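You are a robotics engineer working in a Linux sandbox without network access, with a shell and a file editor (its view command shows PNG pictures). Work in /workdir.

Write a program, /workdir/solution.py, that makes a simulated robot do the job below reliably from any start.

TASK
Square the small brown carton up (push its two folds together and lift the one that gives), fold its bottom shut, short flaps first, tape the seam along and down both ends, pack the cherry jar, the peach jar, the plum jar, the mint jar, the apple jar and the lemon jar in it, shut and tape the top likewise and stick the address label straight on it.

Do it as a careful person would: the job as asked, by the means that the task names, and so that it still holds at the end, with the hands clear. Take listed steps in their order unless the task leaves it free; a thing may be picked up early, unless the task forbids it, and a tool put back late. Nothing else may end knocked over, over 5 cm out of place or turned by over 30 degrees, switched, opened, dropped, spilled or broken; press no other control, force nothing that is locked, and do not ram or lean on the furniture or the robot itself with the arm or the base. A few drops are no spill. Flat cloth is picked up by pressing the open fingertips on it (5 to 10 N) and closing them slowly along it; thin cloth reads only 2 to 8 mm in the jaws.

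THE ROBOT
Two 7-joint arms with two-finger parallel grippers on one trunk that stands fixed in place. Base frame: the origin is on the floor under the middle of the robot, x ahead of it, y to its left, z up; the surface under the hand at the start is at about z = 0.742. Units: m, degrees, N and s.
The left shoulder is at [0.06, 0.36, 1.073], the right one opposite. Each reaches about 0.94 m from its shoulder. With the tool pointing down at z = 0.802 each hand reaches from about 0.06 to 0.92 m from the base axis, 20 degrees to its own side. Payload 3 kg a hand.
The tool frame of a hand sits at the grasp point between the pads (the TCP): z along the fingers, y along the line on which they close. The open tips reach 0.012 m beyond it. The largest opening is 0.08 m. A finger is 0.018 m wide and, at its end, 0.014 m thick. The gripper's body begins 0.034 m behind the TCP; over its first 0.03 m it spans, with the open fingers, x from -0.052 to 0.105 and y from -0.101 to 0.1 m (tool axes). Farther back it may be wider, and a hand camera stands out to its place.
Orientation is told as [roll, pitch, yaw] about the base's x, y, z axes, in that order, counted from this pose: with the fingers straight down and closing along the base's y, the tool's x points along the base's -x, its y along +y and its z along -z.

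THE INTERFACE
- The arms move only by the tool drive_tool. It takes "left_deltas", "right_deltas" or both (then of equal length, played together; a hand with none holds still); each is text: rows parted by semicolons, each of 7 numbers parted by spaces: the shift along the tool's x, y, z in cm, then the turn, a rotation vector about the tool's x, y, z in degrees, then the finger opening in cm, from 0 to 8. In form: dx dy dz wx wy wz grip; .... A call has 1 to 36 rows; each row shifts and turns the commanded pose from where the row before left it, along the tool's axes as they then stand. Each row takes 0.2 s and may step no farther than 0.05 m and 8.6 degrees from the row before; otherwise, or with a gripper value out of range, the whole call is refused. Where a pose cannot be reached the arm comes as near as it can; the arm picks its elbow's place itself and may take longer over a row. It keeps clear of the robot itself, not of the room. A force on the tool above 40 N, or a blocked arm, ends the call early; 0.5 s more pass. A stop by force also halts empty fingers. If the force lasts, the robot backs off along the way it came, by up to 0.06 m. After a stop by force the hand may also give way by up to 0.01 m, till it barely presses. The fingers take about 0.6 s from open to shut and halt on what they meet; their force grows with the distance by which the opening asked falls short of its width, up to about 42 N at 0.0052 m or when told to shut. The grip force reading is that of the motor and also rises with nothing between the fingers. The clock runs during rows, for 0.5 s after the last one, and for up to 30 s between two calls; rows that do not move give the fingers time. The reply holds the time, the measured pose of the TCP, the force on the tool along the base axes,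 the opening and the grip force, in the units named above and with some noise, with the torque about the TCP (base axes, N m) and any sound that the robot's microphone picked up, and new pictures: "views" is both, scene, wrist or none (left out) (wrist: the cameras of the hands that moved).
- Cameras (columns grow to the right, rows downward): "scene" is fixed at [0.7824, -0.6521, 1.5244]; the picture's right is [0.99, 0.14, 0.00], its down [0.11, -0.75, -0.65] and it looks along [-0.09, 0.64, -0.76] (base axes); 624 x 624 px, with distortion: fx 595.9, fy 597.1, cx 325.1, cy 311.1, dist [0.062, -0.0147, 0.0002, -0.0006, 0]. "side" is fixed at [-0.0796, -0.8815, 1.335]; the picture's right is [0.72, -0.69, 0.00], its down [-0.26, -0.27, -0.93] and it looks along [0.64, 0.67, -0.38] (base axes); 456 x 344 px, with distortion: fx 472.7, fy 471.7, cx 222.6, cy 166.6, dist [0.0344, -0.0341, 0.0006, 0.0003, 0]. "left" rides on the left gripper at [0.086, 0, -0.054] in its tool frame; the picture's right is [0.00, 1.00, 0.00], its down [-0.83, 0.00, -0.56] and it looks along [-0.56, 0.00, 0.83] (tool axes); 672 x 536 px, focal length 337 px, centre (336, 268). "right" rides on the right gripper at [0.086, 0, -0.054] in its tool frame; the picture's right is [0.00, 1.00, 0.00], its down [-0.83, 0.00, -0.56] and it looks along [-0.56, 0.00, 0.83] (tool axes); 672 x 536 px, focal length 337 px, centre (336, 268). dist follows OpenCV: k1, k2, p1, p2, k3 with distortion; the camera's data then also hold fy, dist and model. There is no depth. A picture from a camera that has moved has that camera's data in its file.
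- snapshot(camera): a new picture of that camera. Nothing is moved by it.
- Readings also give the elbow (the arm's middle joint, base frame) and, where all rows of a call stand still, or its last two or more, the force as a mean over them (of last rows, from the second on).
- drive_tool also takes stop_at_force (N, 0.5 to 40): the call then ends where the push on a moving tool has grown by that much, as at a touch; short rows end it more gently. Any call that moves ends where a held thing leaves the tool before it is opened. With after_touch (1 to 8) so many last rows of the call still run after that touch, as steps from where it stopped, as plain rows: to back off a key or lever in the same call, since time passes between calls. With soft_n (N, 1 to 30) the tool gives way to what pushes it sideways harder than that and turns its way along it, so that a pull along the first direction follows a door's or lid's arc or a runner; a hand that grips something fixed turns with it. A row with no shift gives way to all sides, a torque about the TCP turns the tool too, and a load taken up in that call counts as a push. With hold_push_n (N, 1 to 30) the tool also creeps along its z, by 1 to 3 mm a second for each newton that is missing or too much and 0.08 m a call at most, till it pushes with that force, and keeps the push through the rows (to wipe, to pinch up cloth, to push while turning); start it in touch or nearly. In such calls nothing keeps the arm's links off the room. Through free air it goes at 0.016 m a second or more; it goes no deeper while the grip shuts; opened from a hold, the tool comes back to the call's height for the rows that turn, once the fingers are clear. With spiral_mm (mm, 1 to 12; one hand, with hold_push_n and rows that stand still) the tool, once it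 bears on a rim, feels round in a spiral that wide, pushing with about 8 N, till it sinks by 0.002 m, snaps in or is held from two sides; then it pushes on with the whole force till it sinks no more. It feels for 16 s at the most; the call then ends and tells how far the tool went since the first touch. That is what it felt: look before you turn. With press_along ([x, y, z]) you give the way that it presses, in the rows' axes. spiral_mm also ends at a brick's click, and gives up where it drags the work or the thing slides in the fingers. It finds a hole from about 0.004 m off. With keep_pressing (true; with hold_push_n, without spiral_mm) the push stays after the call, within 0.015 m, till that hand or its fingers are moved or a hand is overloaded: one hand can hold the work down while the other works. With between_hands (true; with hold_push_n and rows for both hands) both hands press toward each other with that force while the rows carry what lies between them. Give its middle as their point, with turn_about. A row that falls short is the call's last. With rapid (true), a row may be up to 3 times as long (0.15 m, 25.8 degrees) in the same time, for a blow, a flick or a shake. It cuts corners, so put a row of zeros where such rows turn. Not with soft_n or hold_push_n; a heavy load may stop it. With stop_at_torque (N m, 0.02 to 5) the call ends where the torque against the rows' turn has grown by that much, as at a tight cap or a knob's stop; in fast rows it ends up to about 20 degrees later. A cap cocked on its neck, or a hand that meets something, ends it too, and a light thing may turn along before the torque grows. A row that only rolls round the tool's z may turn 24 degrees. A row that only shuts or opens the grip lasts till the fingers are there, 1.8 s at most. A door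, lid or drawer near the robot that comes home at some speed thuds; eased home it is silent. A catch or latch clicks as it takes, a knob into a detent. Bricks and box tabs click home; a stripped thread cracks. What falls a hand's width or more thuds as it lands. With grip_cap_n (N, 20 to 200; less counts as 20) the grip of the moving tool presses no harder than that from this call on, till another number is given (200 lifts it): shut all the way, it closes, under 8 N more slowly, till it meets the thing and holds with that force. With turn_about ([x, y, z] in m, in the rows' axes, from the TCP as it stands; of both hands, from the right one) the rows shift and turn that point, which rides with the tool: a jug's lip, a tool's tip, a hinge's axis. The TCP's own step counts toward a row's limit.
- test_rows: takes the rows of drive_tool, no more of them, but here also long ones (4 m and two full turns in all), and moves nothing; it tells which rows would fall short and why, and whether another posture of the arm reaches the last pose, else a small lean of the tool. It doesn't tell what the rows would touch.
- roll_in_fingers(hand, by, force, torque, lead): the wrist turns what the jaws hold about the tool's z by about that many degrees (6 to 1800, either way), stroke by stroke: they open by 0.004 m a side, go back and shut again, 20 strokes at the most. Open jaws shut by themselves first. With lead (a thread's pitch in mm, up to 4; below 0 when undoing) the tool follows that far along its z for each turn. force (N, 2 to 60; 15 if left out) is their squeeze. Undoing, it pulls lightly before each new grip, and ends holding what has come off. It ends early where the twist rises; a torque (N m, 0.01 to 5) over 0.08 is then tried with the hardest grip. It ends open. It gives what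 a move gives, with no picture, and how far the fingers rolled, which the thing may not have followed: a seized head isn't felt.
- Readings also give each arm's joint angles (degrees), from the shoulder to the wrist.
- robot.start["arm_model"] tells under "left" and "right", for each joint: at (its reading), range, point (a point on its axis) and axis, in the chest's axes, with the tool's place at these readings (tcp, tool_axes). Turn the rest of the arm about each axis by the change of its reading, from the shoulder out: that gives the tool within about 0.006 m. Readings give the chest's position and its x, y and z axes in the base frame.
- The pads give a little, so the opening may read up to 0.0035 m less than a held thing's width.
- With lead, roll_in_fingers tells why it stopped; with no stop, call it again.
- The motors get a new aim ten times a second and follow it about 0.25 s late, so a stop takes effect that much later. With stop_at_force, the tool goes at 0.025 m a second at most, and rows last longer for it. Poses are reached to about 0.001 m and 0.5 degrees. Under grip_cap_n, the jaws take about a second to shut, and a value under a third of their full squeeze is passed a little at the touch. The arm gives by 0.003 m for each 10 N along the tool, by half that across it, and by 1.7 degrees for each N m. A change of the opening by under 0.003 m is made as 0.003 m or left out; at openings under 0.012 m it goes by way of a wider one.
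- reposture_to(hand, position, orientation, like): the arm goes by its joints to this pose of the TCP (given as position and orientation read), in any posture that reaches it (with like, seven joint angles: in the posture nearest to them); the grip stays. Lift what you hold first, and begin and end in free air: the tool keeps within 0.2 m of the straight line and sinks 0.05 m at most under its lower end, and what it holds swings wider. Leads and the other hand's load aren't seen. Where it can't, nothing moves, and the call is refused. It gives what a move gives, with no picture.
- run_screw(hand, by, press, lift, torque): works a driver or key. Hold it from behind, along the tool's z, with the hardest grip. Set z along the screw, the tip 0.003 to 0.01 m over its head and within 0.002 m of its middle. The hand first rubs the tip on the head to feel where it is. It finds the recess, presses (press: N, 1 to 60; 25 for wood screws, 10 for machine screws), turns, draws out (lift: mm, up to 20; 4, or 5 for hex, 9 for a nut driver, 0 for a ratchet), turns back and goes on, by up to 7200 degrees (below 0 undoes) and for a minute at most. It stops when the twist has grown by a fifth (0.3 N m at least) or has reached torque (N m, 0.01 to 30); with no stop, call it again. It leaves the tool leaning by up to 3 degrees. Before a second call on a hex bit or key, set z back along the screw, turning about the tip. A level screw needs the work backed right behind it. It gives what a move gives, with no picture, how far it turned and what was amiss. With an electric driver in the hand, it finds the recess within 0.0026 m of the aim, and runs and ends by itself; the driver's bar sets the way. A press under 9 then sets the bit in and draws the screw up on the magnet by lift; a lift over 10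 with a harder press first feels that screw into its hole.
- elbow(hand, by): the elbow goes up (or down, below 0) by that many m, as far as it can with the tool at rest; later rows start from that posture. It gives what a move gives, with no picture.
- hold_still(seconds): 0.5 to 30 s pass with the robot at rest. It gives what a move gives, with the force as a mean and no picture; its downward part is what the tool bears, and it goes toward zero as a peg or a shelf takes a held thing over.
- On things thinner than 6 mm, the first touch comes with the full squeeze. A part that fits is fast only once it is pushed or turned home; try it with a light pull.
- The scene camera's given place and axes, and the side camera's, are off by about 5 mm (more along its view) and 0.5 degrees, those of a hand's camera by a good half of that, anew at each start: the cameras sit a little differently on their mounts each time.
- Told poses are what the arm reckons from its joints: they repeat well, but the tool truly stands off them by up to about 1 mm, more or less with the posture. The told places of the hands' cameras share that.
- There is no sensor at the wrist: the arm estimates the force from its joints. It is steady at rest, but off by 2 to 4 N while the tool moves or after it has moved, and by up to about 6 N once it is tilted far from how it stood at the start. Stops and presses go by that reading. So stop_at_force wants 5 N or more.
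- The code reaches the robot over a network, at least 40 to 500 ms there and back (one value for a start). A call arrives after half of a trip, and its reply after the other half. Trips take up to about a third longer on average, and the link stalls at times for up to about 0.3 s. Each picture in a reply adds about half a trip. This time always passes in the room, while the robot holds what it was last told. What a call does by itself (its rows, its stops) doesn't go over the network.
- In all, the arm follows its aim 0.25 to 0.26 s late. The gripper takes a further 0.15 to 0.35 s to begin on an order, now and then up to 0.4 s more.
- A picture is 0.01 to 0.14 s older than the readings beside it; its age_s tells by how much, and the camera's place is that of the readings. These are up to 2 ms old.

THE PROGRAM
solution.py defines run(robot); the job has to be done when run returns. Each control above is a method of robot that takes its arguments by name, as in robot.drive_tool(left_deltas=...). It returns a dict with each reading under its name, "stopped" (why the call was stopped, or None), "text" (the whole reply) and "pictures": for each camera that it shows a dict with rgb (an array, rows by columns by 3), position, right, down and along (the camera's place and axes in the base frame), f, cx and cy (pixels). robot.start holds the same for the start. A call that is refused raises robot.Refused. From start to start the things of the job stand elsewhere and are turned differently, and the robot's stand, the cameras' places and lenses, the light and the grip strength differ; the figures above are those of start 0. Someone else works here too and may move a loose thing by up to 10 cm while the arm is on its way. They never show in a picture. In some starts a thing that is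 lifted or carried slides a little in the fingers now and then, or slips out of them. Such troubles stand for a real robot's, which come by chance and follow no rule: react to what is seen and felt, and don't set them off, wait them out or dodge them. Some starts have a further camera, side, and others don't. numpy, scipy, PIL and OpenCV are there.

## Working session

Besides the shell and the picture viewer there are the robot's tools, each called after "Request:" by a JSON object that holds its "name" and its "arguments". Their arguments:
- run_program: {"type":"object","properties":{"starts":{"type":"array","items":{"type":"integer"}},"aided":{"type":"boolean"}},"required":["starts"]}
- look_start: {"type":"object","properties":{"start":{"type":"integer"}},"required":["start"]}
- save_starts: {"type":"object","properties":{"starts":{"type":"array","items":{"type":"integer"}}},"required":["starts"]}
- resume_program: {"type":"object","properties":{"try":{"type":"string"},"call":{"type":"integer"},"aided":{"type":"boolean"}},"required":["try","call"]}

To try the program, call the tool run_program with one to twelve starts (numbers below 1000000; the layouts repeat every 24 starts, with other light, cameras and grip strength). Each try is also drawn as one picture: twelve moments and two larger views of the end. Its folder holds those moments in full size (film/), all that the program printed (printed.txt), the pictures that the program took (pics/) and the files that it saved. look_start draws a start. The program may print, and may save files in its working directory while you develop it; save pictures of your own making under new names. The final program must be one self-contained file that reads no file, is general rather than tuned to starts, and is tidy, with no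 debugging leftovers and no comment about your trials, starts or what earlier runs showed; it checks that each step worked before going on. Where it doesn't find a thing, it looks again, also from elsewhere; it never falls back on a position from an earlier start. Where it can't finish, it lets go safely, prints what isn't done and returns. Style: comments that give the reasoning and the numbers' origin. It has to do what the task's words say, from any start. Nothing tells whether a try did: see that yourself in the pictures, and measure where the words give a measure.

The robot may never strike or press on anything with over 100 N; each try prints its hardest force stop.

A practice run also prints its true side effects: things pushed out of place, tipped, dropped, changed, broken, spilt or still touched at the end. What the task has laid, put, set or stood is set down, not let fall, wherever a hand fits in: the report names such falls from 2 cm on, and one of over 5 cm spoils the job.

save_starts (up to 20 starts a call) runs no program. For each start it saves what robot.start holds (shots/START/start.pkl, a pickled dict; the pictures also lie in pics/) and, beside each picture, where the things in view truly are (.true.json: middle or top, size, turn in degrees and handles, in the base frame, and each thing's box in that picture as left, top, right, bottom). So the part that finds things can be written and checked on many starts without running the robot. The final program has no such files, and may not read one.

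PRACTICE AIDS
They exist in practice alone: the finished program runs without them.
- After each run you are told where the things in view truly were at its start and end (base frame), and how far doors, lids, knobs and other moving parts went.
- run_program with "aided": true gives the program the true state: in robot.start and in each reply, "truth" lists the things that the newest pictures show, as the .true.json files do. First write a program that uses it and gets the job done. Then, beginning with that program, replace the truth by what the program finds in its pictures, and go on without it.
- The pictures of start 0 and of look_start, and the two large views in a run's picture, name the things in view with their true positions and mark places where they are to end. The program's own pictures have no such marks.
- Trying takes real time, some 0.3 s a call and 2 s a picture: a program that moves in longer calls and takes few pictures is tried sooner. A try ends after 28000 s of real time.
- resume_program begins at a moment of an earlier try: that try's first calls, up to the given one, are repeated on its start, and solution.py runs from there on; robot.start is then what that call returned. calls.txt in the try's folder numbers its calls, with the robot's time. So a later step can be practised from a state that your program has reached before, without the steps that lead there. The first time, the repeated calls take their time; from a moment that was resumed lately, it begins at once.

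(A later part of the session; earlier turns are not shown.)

```bash
cd /workdir && wc -l src/* && cat mk
```

```text
   98 src/a_base.py
  348 src/b_see.py
  186 src/c_arms.py
   82 src/d_room.py
  117 src/e_poses.py
  776 src/f_job.py
 1607 total
#!/usr/bin/env python3
"""mk final | mk LAST [folder:step ...]   env: TRACE, LETGO, EXP=file"""
import sys,glob,pickle,os
src=''.join(open(f).read() for f in sorted(glob.glob('/workdir/src/*.py')))
if sys.argv[1]!='final':
    res=[(a.split(':')[0],int(a.split(':')[1])) for a in sys.argv[2:]]; E=os.environ
    src+=open('/workdir/devtail.py').read()+f'\nLAST={int(sys.argv[1])}\nRESUME={res}\nLET_GO={bool(E.get("LETGO"))}\nTRACE={E.get("TRACE","")!r}\nEXP={open(E["EXP"]).read() if "EXP" in E else ""!r}\n'
    for r in res: print(r,'resume call',pickle.load(open('/workdir/runs/%s/ck%d.pkl'%r,'rb'))['n'])
compile(src,'solution.py','exec'); open('/workdir/solution.py','w').write(src)
```

```bash
cd /workdir && cat src/a_base.py src/c_arms.py
```

```text
"""Squares up a flat carton, tapes it, packs six jars in it, shuts it and labels it.

Units are metres and degrees, finger openings in moves are in cm. All is found with the two hand
cameras; contact is felt as lag, the distance by which a compliant arm stays behind its aim.
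"""
import warnings
from contextlib import suppress
from itertools import product

import cv2
import numpy as np
from scipy.optimize import least_squares, linear_sum_assignment
from scipy.spatial.transform import Rotation

warnings.filterwarnings("ignore")  # gimbal lock of level hands, means over hidden pixels

X, Y, Z = np.eye(3)
HANDS = ("left", "right")
SIDE = {"left": 1, "right": -1}
TABLE = 0.742  # height of the work surface, from the robot's description
TIP = 0.012    # the fingertips reach this far beyond the TCP

# Sizes of the things, as they measure in the pictures.
HALF_L, HALF_W = 0.107, 0.0765  # from the carton's middle to the middle of its walls
WALL_H, FLAP, CARD = 0.09, 0.076, 0.003
JAR_R, JAR_H = 0.023, 0.056
LID_RING = 0.0146               # radius of the coloured ring on a lid
LABEL_L, LABEL_W = 0.114, 0.076
LABEL_Z = TABLE + 0.075         # the label lies on top of its feeder


class Trouble(Exception):
    """A step did not work."""


class Slipped(Trouble):
    """A held thing left the fingers."""


def other(hand):
    return HANDS[hand == "left"]


def vec(*values):
    return np.array(values, float)


def sin(angle):
    return np.sin(np.radians(angle))


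def cos(angle):
    return np.cos(np.radians(angle))


def norm(v):
    return np.linalg.norm(v, axis=-1)


def turn(axis, angle):
    return Rotation.from_rotvec(np.asarray(axis, float) / norm(axis) * np.radians(angle)).as_matrix()


DOWN = np.diag([-1.0, 1.0, -1.0])  # the tool's axes at orientation [0, 0, 0]


def down(yaw=0.0, roll=0.0, pitch=0.0):
    """Fingers down and turned by yaw, then leant about the base's x (roll) and y (pitch)."""
    return turn(Y, pitch) @ turn(X, roll) @ turn(Z, yaw) @ DOWN


def box_corners(xs, ys, zs):
    return np.array([(x, y, z) for x in xs for y in ys for z in zs], float)


class Frame:
    """A level frame: a runs along the heading, n to its left, h up."""

    def __init__(self, x, y, heading, z):
        self.origin, self.heading = vec(x, y, z), heading
        self.axes = turn(Z, heading)
        self.along, self.left = self.axes[:, 0], self.axes[:, 1]

    def at(self, a, n, h=0.0):
        return self.origin + self.axes @ vec(a, n, h)

    def world(self, points):
        return self.origin + points @ self.axes.T

    def local(self, points):
        return (points - self.origin) @ self.axes

    def down(self, yaw=0.0, roll=0.0, pitch=0.0):
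        return self.axes @ down(yaw, roll, pitch)

    @property
    def pose(self):
        return vec(*self.origin[:2], self.heading)


# ---------------------------------------------------------------- moving

SHOULDER = {"left": vec(0.06, 0.36, 1.073), "right": vec(0.06, -0.36, 1.073)}
CREEP = 0.002  # a row's step onto something stiff: a touch at 3 cm/s already jolts the arm with 40 N


class Pose:
    """Where a hand is to be: the TCP's place, the tool's axes and the finger opening."""

    def __init__(self, place, axes, grip):
        self.place, self.axes, self.grip = np.array(place, float), axes, grip

    def __add__(self, shift):
        return Pose(self.place + shift, self.axes, self.grip)

    def __sub__(self, shift):
        return self + -shift

    def opened(self, grip):
        return Pose(self.place, self.axes, grip)

    def raised_to(self, z):
        return self + Z * max(z - self.place[2], 0)

    def turned(self, rotation, pivot):
        return Pose(pivot + rotation @ (self.place - pivot), rotation @ self.axes, self.grip)

    def world(self, points):
        return self.place + points @ self.axes.T


def point_at(place, point, axes, grip):
    """The pose that brings a point which rides with the tool to a place."""
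    return Pose(place - axes @ point, axes, grip)


def touching(place, normal, axes, grip):
    """The pose in which the fingertips' nearest corners just touch a plane at a place."""
    half = grip / 200
    corners = box_corners((-0.009, 0.009), (-half - 0.014, -half, half, half + 0.014), (TIP,)) @ axes.T
    heights = corners @ normal
    nearest = np.average(corners, 0, np.exp((heights.min() - heights) / 0.002))
    return Pose(place - nearest - normal * (heights.min() - nearest @ normal), axes, grip)


def hand_parts(grip):
    """The hand as convex parts in tool axes, from the robot's description and its pictures."""
    xs, half = (-0.009, 0.009), grip / 200
    finger = np.vstack([box_corners(xs, (half, half + 0.014), (TIP, 0)),
                        box_corners(xs, (half, half + 0.013, half + 0.026), (-0.02, -0.034))])
    boxes = [((-0.031, 0.031), (-0.05, 0.05), (-0.1, -0.034)), ((-0.022, 0.022), (-0.101, 0.101), (-0.1, -0.034)),
             ((-0.052, -0.028), (-0.016, 0.016), (-0.077, -0.04)),   # a lump opposite the camera
             ((0.079, 0.105), (-0.013, 0.013), (-0.075, -0.049)),    # the camera
             ((0.03, 0.08), (-0.01, 0.01), (-0.085, -0.07)),         # its bracket
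             ((-0.045, 0.045), (-0.045, 0.045), (-0.25, -0.1))]      # the wrist
    return [finger, finger * (1, -1, 1)] + [
        box_corners(*(np.linspace(low, high, int((high - low) / 0.02) + 2) for low, high in box)) for box in boxes]


def spare_reach(hand, pose):
    """By the arm's model the wrist lies 0.21 m behind the TCP and 0.088 m aside, up to 0.719 m from the shoulder."""
    way = (pose.world(-0.21 * Z) - SHOULDER[hand]) @ pose.axes
    return 0.719 - np.hypot(way[2], norm(way[:2]) - 0.088)


def bearing(hand, place):
    away = place - SHOULDER[hand]
    return np.degrees(np.arctan2(away[1], away[0]))


def yaw_of(hand, pose):
    """The yaw of a hand that points about down, within the turn that its last joint allows (-209 to 119)."""
    yaw, middle = np.degrees(np.arctan2(-pose.axes[0, 1], pose.axes[1, 1])), bearing(hand, pose.place) - 45 * SIDE[hand]
    return middle + (yaw - middle + 180) % 360 - 180


class Arms:
    """Drives the hands through poses. Rows chain from the aim, not from the reading, so a push is kept up."""

    def __init__(self, robot):
        self.robot, self.reply = robot, robot.start
        self.aim = {hand: self.reading(hand) for hand in HANDS}
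        self.mounts = {hand: np.zeros(6) for hand in HANDS}
        self.sounds = ""

    def reading(self, hand):
        axes = Rotation.from_euler("xyz", self.reply[hand + "_orientation"], degrees=True).as_matrix() @ DOWN
        return Pose(self.reply[hand + "_position"], axes, min(100 * self.opening(hand), 8))

    def opening(self, hand):
        return max(self.reply[hand + "_opening"], 0)

    def lag(self, hand, point=np.zeros(3)):
        """How far a point of the tool stays from its aim: about 0.5 mm for each newton."""
        return self.reading(hand).world(point) - self.aim[hand].world(point)

    def note(self, reply, hands, expected_stop=False):
        self.reply = reply
        self.sounds += " ".join(line for line in reply["text"].split("\n") if "heard" in line)
        failed = reply["stopped"] or next((line for line in reply["text"].split("\n") if "short by" in line), None)
        for hand in hands if failed else ():
            self.aim[hand] = self.reading(hand).opened(self.aim[hand].grip)
        if failed and not (expected_stop and reply["stopped"]):
            raise (Slipped if "left the tool" in failed else Trouble)(failed)

    def go(self, hand, *poses, **options):
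        self.together({hand: poses}, **options)

    def both(self, poses_of, **options):
        self.together({hand: poses_of(hand) for hand in HANDS}, **options)

    def together(self, ways, step=0.04, swing=8.0, wait=0, **options):
        """Straight from pose to pose, at most step and swing a row, then wait rows at rest."""
        stops = {hand: [self.aim[hand]] for hand in ways}
        for goals in zip(*ways.values()):
            legs = [(hand, stops[hand][-1], goal) for hand, goal in zip(ways, goals)]
            turns = [Rotation.from_matrix(start.axes.T @ goal.axes) for _, start, goal in legs]
            count = max(1, *(norm(goal.place - start.place) / step for _, start, goal in legs),
                        *(np.degrees(rotation.magnitude()) / swing for rotation in turns))
            for share in np.linspace(0, 1, int(np.ceil(count - 1e-6)) + 1)[1:]:
                for (hand, start, goal), rotation in zip(legs, turns):
                    axes = start.axes @ Rotation.from_rotvec(rotation.as_rotvec() * share).as_matrix()
                    stops[hand].append(Pose(start.place + (goal.place - start.place) * share, axes, goal.grip))
        stops = {hand: poses + poses[-1:] * wait for hand, poses in stops.items()}
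        for first in range(0, len(next(iter(stops.values()))) - 1, 36):
            rows = {}
            for hand, poses in stops.items():
                part = poses[first:first + 37]
                rows[hand + "_deltas"] = "; ".join(map(self.row, part, part[1:]))
                self.aim[hand] = part[-1]
            self.note(self.robot.drive_tool(**rows, **options), ways, "stop_at_force" in options)
            if self.reply["stopped"]:
                break

    @staticmethod
    def row(start, goal):
        rotation = Rotation.from_matrix(start.axes.T @ goal.axes).as_rotvec(degrees=True)
        return " ".join(f"{value:.4f}" for value in (*100 * (goal.place - start.place) @ start.axes, *rotation, goal.grip))

    def shift(self, hand, by, **options):
        self.go(hand, self.aim[hand] + by, **options)

    def press(self, hand, direction, lag, point=np.zeros(3)):
        """Moves on till a point of the tool lags by that much. Returns the way to the touch and the aim's whole way."""
        free, gone, behind, touches = self.lag(hand, point), 0, 0, []
        while behind < lag - 0.0004 and len(touches) < 4:  # what gives way to four pushes would only slide off
            if gone > 0.03:
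                raise Trouble("nothing is felt where the carton should be")
            gone += lag - behind
            self.shift(hand, direction * (lag - behind), step=CREEP, wait=2)
            behind = (free - self.lag(hand, point)) @ direction
            touches += [gone - behind] * int(behind > 0.0018)  # less may be the joints' friction
        return touches[0], gone

    def set_grip(self, hand, grip, **options):
        self.go(hand, self.aim[hand].opened(grip), wait=2, **options)

    def repose(self, hand, pose, like=None):
        """Through free air by the joints, into the posture nearest to like; else elbow up."""
        if like is None:
            heading = -SIDE[hand] * bearing(hand, pose.place)
            like = (heading, 15, 0, 115, 0, 52, heading + SIDE[hand] * yaw_of(hand, pose))
        orientation = Rotation.from_matrix(pose.axes @ DOWN).as_euler("xyz", degrees=True)
        self.note(self.robot.reposture_to(hand=hand, position=pose.place.tolist(), orientation=orientation.tolist(),
                                          like=[float(angle) for angle in like]), [hand])
        self.aim[hand] = pose.opened(self.aim[hand].grip)

    def view(self, hand, picture):
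        """A picture with both hands and the other forearm blanked out."""
        margin, hiding = box_corners(*[(-0.004, 0.004)] * 3), []
        for each in HANDS:
            pose = self.reading(each)
            parts = hand_parts(pose.grip)[:5 if each == hand else None]  # the rest lies behind its own camera
            hiding += [pose.world((part[:, None] + margin).reshape(-1, 3)) for part in parts]
            if each != hand:
                joints = (pose.world(-0.21 * Z), self.reply[each + "_elbow"])
                hiding.append(np.vstack([joint + box_corners(*[(-0.07, 0.07)] * 3) for joint in joints]))
        return View(hand, picture, hiding, self.mounts[hand])

    def picture(self, hand):
        return self.robot.snapshot(camera=hand)["pictures"][hand]

    def look(self, *hands):
        return [self.view(hand, self.picture(hand)) for hand in hands]
```

```bash
cd /workdir && cat src/d_room.py src/e_poses.py
```

```text
# ---------------------------------------------------------------- what stands where

TRANSIT = TABLE + 0.19  # the TCP's height on its way: above the upright carton's open flaps
JAR_OPEN = 6.4          # 9 mm to spare on each side of a jar
PARK_GRIP = -0.008      # the TCP over the lid when a jar is set aside,
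PACK_GRIP = 0.004       # and when it is packed: the hand's body must stay above the carton's rim


def outside(frame, along, across, points):
    """The level distance of points from a rectangle in a frame."""
    local = frame.local(points)[..., :2]
    low, high = np.transpose([along, across])
    return norm(np.maximum(0, np.maximum(low - local, local - high)))


def upright_grip(place, yaw, lean, grip):
    """Leaning about the line on which the fingers close keeps the pads upright on a jar."""
    return Pose(place, turn(Z, yaw) @ down(pitch=-lean), grip)


class Room:
    """The things on the table as last seen, and the room that they leave for the hands."""

    def __init__(self):
        self.jars = {}  # the middles of the lids, for the jars that stand on the table
        self.gun = self.label = self.leaflet = None
        self.front = self.right = self.wall = None

    def clearance(self, points, but=()):
        """The least distance from points to the wall, the leaflet, the gun, the feeder and the jars."""
        def gap(level, top):
            return np.hypot(level, np.maximum(points[:, 2] - top, 0)).min()

        a, n, h = self.leaflet.local(points).T
        ahead = np.maximum(LEAFLET_SLOPE * h - a, 0) / np.hypot(1, LEAFLET_SLOPE)
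        return min(self.wall - points[:, 1].max(), np.hypot(ahead, np.maximum(abs(n) - LEAFLET_HALF, 0)).min(),
                   gap(outside(self.gun, (-0.06, 0.06), (-0.012, 0.012), points), GUN_Z + 0.018),
                   gap(outside(self.gun, (0.06, 0.25), (-0.05, 0.08), points), GUN_Z + 0.028),
                   gap(outside(self.label, (-LABEL_L / 2, 0.086), (-0.06, 0.06), points), LABEL_Z),
                   *(gap(np.maximum(norm((points - lid)[:, :2]) - JAR_R, 0), lid[2])
                     for name, lid in self.jars.items() if name not in but))

    def room_for(self, pose, but=()):
        return self.clearance(pose.world(np.vstack(hand_parts(pose.grip))), but)

    def jar_grip(self, hand, name, lid, heights, leans):
        """The handiest way to stand round a jar, as (yaw, lean, height), or None."""
        best, best_score = None, -np.inf
        for height, lean, twist in product(heights, leans, np.arange(-105, 196, 7.5)):  # as the last joint allows
            # Beyond 12 mm more room is of no use; then the least twist and lean and the deepest grip win.
            cost = 2e-5 * abs(twist) + 1e-4 * abs(lean) + 0.2 * height
            if 0.012 - cost < best_score:
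                continue
            yaw = bearing(hand, lid) - SIDE[hand] * twist
            pose = upright_grip(lid + height * Z, yaw, lean, JAR_OPEN)
            # Close to the robot a hand that leans would line up with its forearm, where the wrist is singular.
            cramped = norm((pose.world(-0.21 * Z) - SHOULDER[hand])[:2]) < 0.45 + 0.004 * abs(lean)
            spare = min(spare_reach(hand, pose), spare_reach(hand, pose.raised_to(TRANSIT)))
            if spare > 0.007 and not cramped:
                free = min(self.room_for(pose, [name]), spare / 2, 0.012)
                if free > 0.003 and free - cost > best_score:
                    best, best_score = (yaw, lean, height), free - cost
        return best

    def notice_jars(self, views, middle, reach, ignore=lambda place: False):
        """Takes the jars' places from new pictures, also of those that were moved. Returns the names seen."""
        seen, strays = {}, []
        for group in gather_lids(views, middle, reach):
            place = lid_place(group)
            known = [name for name, lid in self.jars.items() if norm(lid - place) < 0.015]
            if known:
                seen[known[0]] = place
            elif not ignore(place):
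                strays.append(group)
        missing = [name for name in self.jars if name not in seen]
        for name, group in name_jars(strays, missing, self.jars).items():
            if norm(lid_place(group) - self.jars[name]) < 0.13:  # things are moved by 0.1 m at most
                seen[name] = lid_place(group)
        self.jars.update(seen)
        return list(seen)


# ---------------------------------------------------------------- the hands on the carton
# A standing carton's frame has a along the seam, away from the robot, and h = 0 at the long flaps' creases.

BOTTOM_UP = TABLE + FLAP + WALL_H + 0.0005  # it stands on its open top flaps
UPRIGHT = TABLE + WALL_H + 0.0025           # it stands on its shut bottom
PINCH = 0.058                               # a flap is pinched this far from its crease
PINCH_TWIST = 15                            # the hand's slant in the flap's plane, which keeps the wrist off its singularity


def squeeze_poses(flat, angle, push, heights):
    """Both hands at the folds of the lying carton when it is open by angle, each aimed push into it.

    The left fingers, shut, block the left fold with the edge of their tips. The right hand hooks the
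    right fold with one finger and lifts it round the lower end of the right wall.
    """
    # The rising left wall passes under the lump on the left hand, which then backs off and serves as its stop.
    back = max(0, 0.04 - 0.055 * cos(angle) / sin(angle))
    # The hook stays a little below the fold, so that it cannot slip over it.
    lift = 0.15 * (sin(angle) - sin(2)) - np.interp(angle, [20, 60, 90], [0, 0.004, 0.006])
    inward = 0.15 * (1 - cos(angle)) - np.interp(angle, [10, 90], [0, 0.003])
    blocker = flat.down(-90, np.interp(angle, [10, 30], [-4, 0]))  # once upright, its camera clears the tape gun
    return {"left": point_at(flat.at(0, FOLD + back - push, heights["left"]), vec(-0.009, 0, TIP), blocker, 0),
            "right": point_at(flat.at(0, inward + push - FOLD, heights["right"] + lift), vec(0, -0.04, TIP),
                              flat.down(0, 15), 8)}


def shear_pose(box, hand, angle, offset, lean, reach=PINCH):
    """A hand on the long flap of a standing carton whose corners stand at angle, offset along that flap.

    The flap is bent outward by lean, or the two hands would not get past each other.
    """
    side = SIDE[hand]
    crease = box.at(side * HALF_W * cos(angle) + offset, side * HALF_W * sin(angle))
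    return Pose(crease + reach * Z, box.down(pitch=PINCH_TWIST), 0).turned(turn(box.along, -side * lean), crease)


def flap_way(outward, angle):
    """Along a flap from its crease, and out of its outer face. At 0 it is upright, at 90 shut."""
    return Z * cos(angle) - outward * sin(angle), outward * cos(angle) + Z * sin(angle)


def on_flap(crease, outward, angle, distance, axes, grip, face=1):
    along, normal = flap_way(outward, angle)
    return touching(crease + along * distance + face * normal * CARD / 2, face * normal, axes, grip)


def splay_pose(box, hand, angle):
    """Shut fingers on the inner face of a long flap."""
    side = SIDE[hand]
    axes = box.down(-90 * side, -side * np.interp(angle, [-40, 10], [0, 15]))
    return on_flap(box.at(0, side * HALF_W), side * box.left, angle, 0.06, axes, 0, face=-1)


def crease_pose(box, skew, hand, angle):
    """Shut fingers on the outer face of a short flap: the left hand on the far one, the right on the near one."""
    side = SIDE[hand]
    # Off the middle the pushes would skew the carton, so the hands make room for each other by leaning apart.
    if hand == "left":
        axes = box.down(-180, np.interp(angle, [0, 80], [-18, -8]), np.interp(angle, [0, 70], [0, 17]))
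    else:
        axes = box.down(0, np.interp(angle, [0, 80], [10, 8]), np.interp(angle, [0, 70], [-10, -15]))
    crease = box.at(side * HALF_L, 0, -0.0035)  # a card lower than the long flaps' creases
    distance = np.interp(angle, [-20, 20, 100], [0.063, 0.055, 0.047])
    return on_flap(crease, side * turn(Z, -skew) @ box.along, angle, distance, axes, 0)


def fold_pose(box, hand, angle):
    """Open fingers on the outer face of a long flap. A flap that is spread far rides on their sides."""
    side, left = SIDE[hand], hand == "left"
    lean = np.interp(angle, [-88, -65, 0, 80], [20, 30, 30, 40 if left else 42])  # less at first: the camera is low
    outward, steep = side * box.left, max(angle, -lean)
    crease = box.at(-0.025 if left else 0.035, side * HALF_W)
    crease = crease + FLAP * (flap_way(outward, angle)[0] - flap_way(outward, steep)[0])
    axes = box.down(-90 * side, -side * lean)
    return on_flap(crease, outward, steep, np.interp(angle, [-30, 20], [0.062, 0.042 if left else 0.05]), axes, 8)


def rim_pose(box, a, n, lean):
    """Open fingers on the carton's top, leaning outward. Their pads grip only up to a lean of 12 degrees."""
    side = np.sign(n)
    return touching(box.at(a, n, CARD / 2), Z, box.down(-90 * side, -lean * side), 8)


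def clamp_pose(hand, middle, heading, roll, push):
    """A level hand whose open fingertips press flat on a long wall, where their pads grip."""
    side, axes = SIDE[hand], turn(Z, heading) @ turn(Y, roll)
    place = middle + axes @ Y * side * (HALF_W + CARD / 2 + TIP - push)
    return Pose(place, axes @ np.column_stack([-Z, side * X, -side * Y]), 4)


TAIL = 0.053     # the tape runs a little over half way down each end, as the leaflet shows
GUN_HANDLE = 0.022
# The gun is gripped at the front of its handle, 5 cm behind its balance point. A weak grip would let its nose
# sink; so the hand goes deep and leans back till the lump on its body lies on the handle and props it.
GUN_GRIP, GUN_LEAN = vec(0.05, 0, -0.011), turn(Y, 17)
GUN_HOLD = down(180) @ GUN_LEAN             # the tool's axes in the gun's frame
ROLLER = (GUN_ROLLER - GUN_GRIP) @ GUN_HOLD  # in the tool's axes


def gun_pose(box, a, h, pitch, n=0.0):
    """The left hand with the gun's roller at a place. At pitch 90 the gun points down, at more back to the robot."""
    nose = box.along * cos(pitch) - Z * sin(pitch)
    gun = np.column_stack([nose, np.cross(box.left, nose), box.left])
    return point_at(box.at(a, n, h), ROLLER, gun @ GUN_HOLD, 0)


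LABEL_BITE = 0.015  # how far the fingertips reach over the label's end


def label_pose(tip, heading, slant, grip):
    """The right hand, 37 degrees from level and closing up and down, with its fingertips at a place.

    slant turns the fingers to the right in the plane in which they pinch.
    """
    return point_at(tip, TIP * Z, turn(Z, heading) @ down(90, 0, 37 - 90) @ turn(Y, slant), grip)
```

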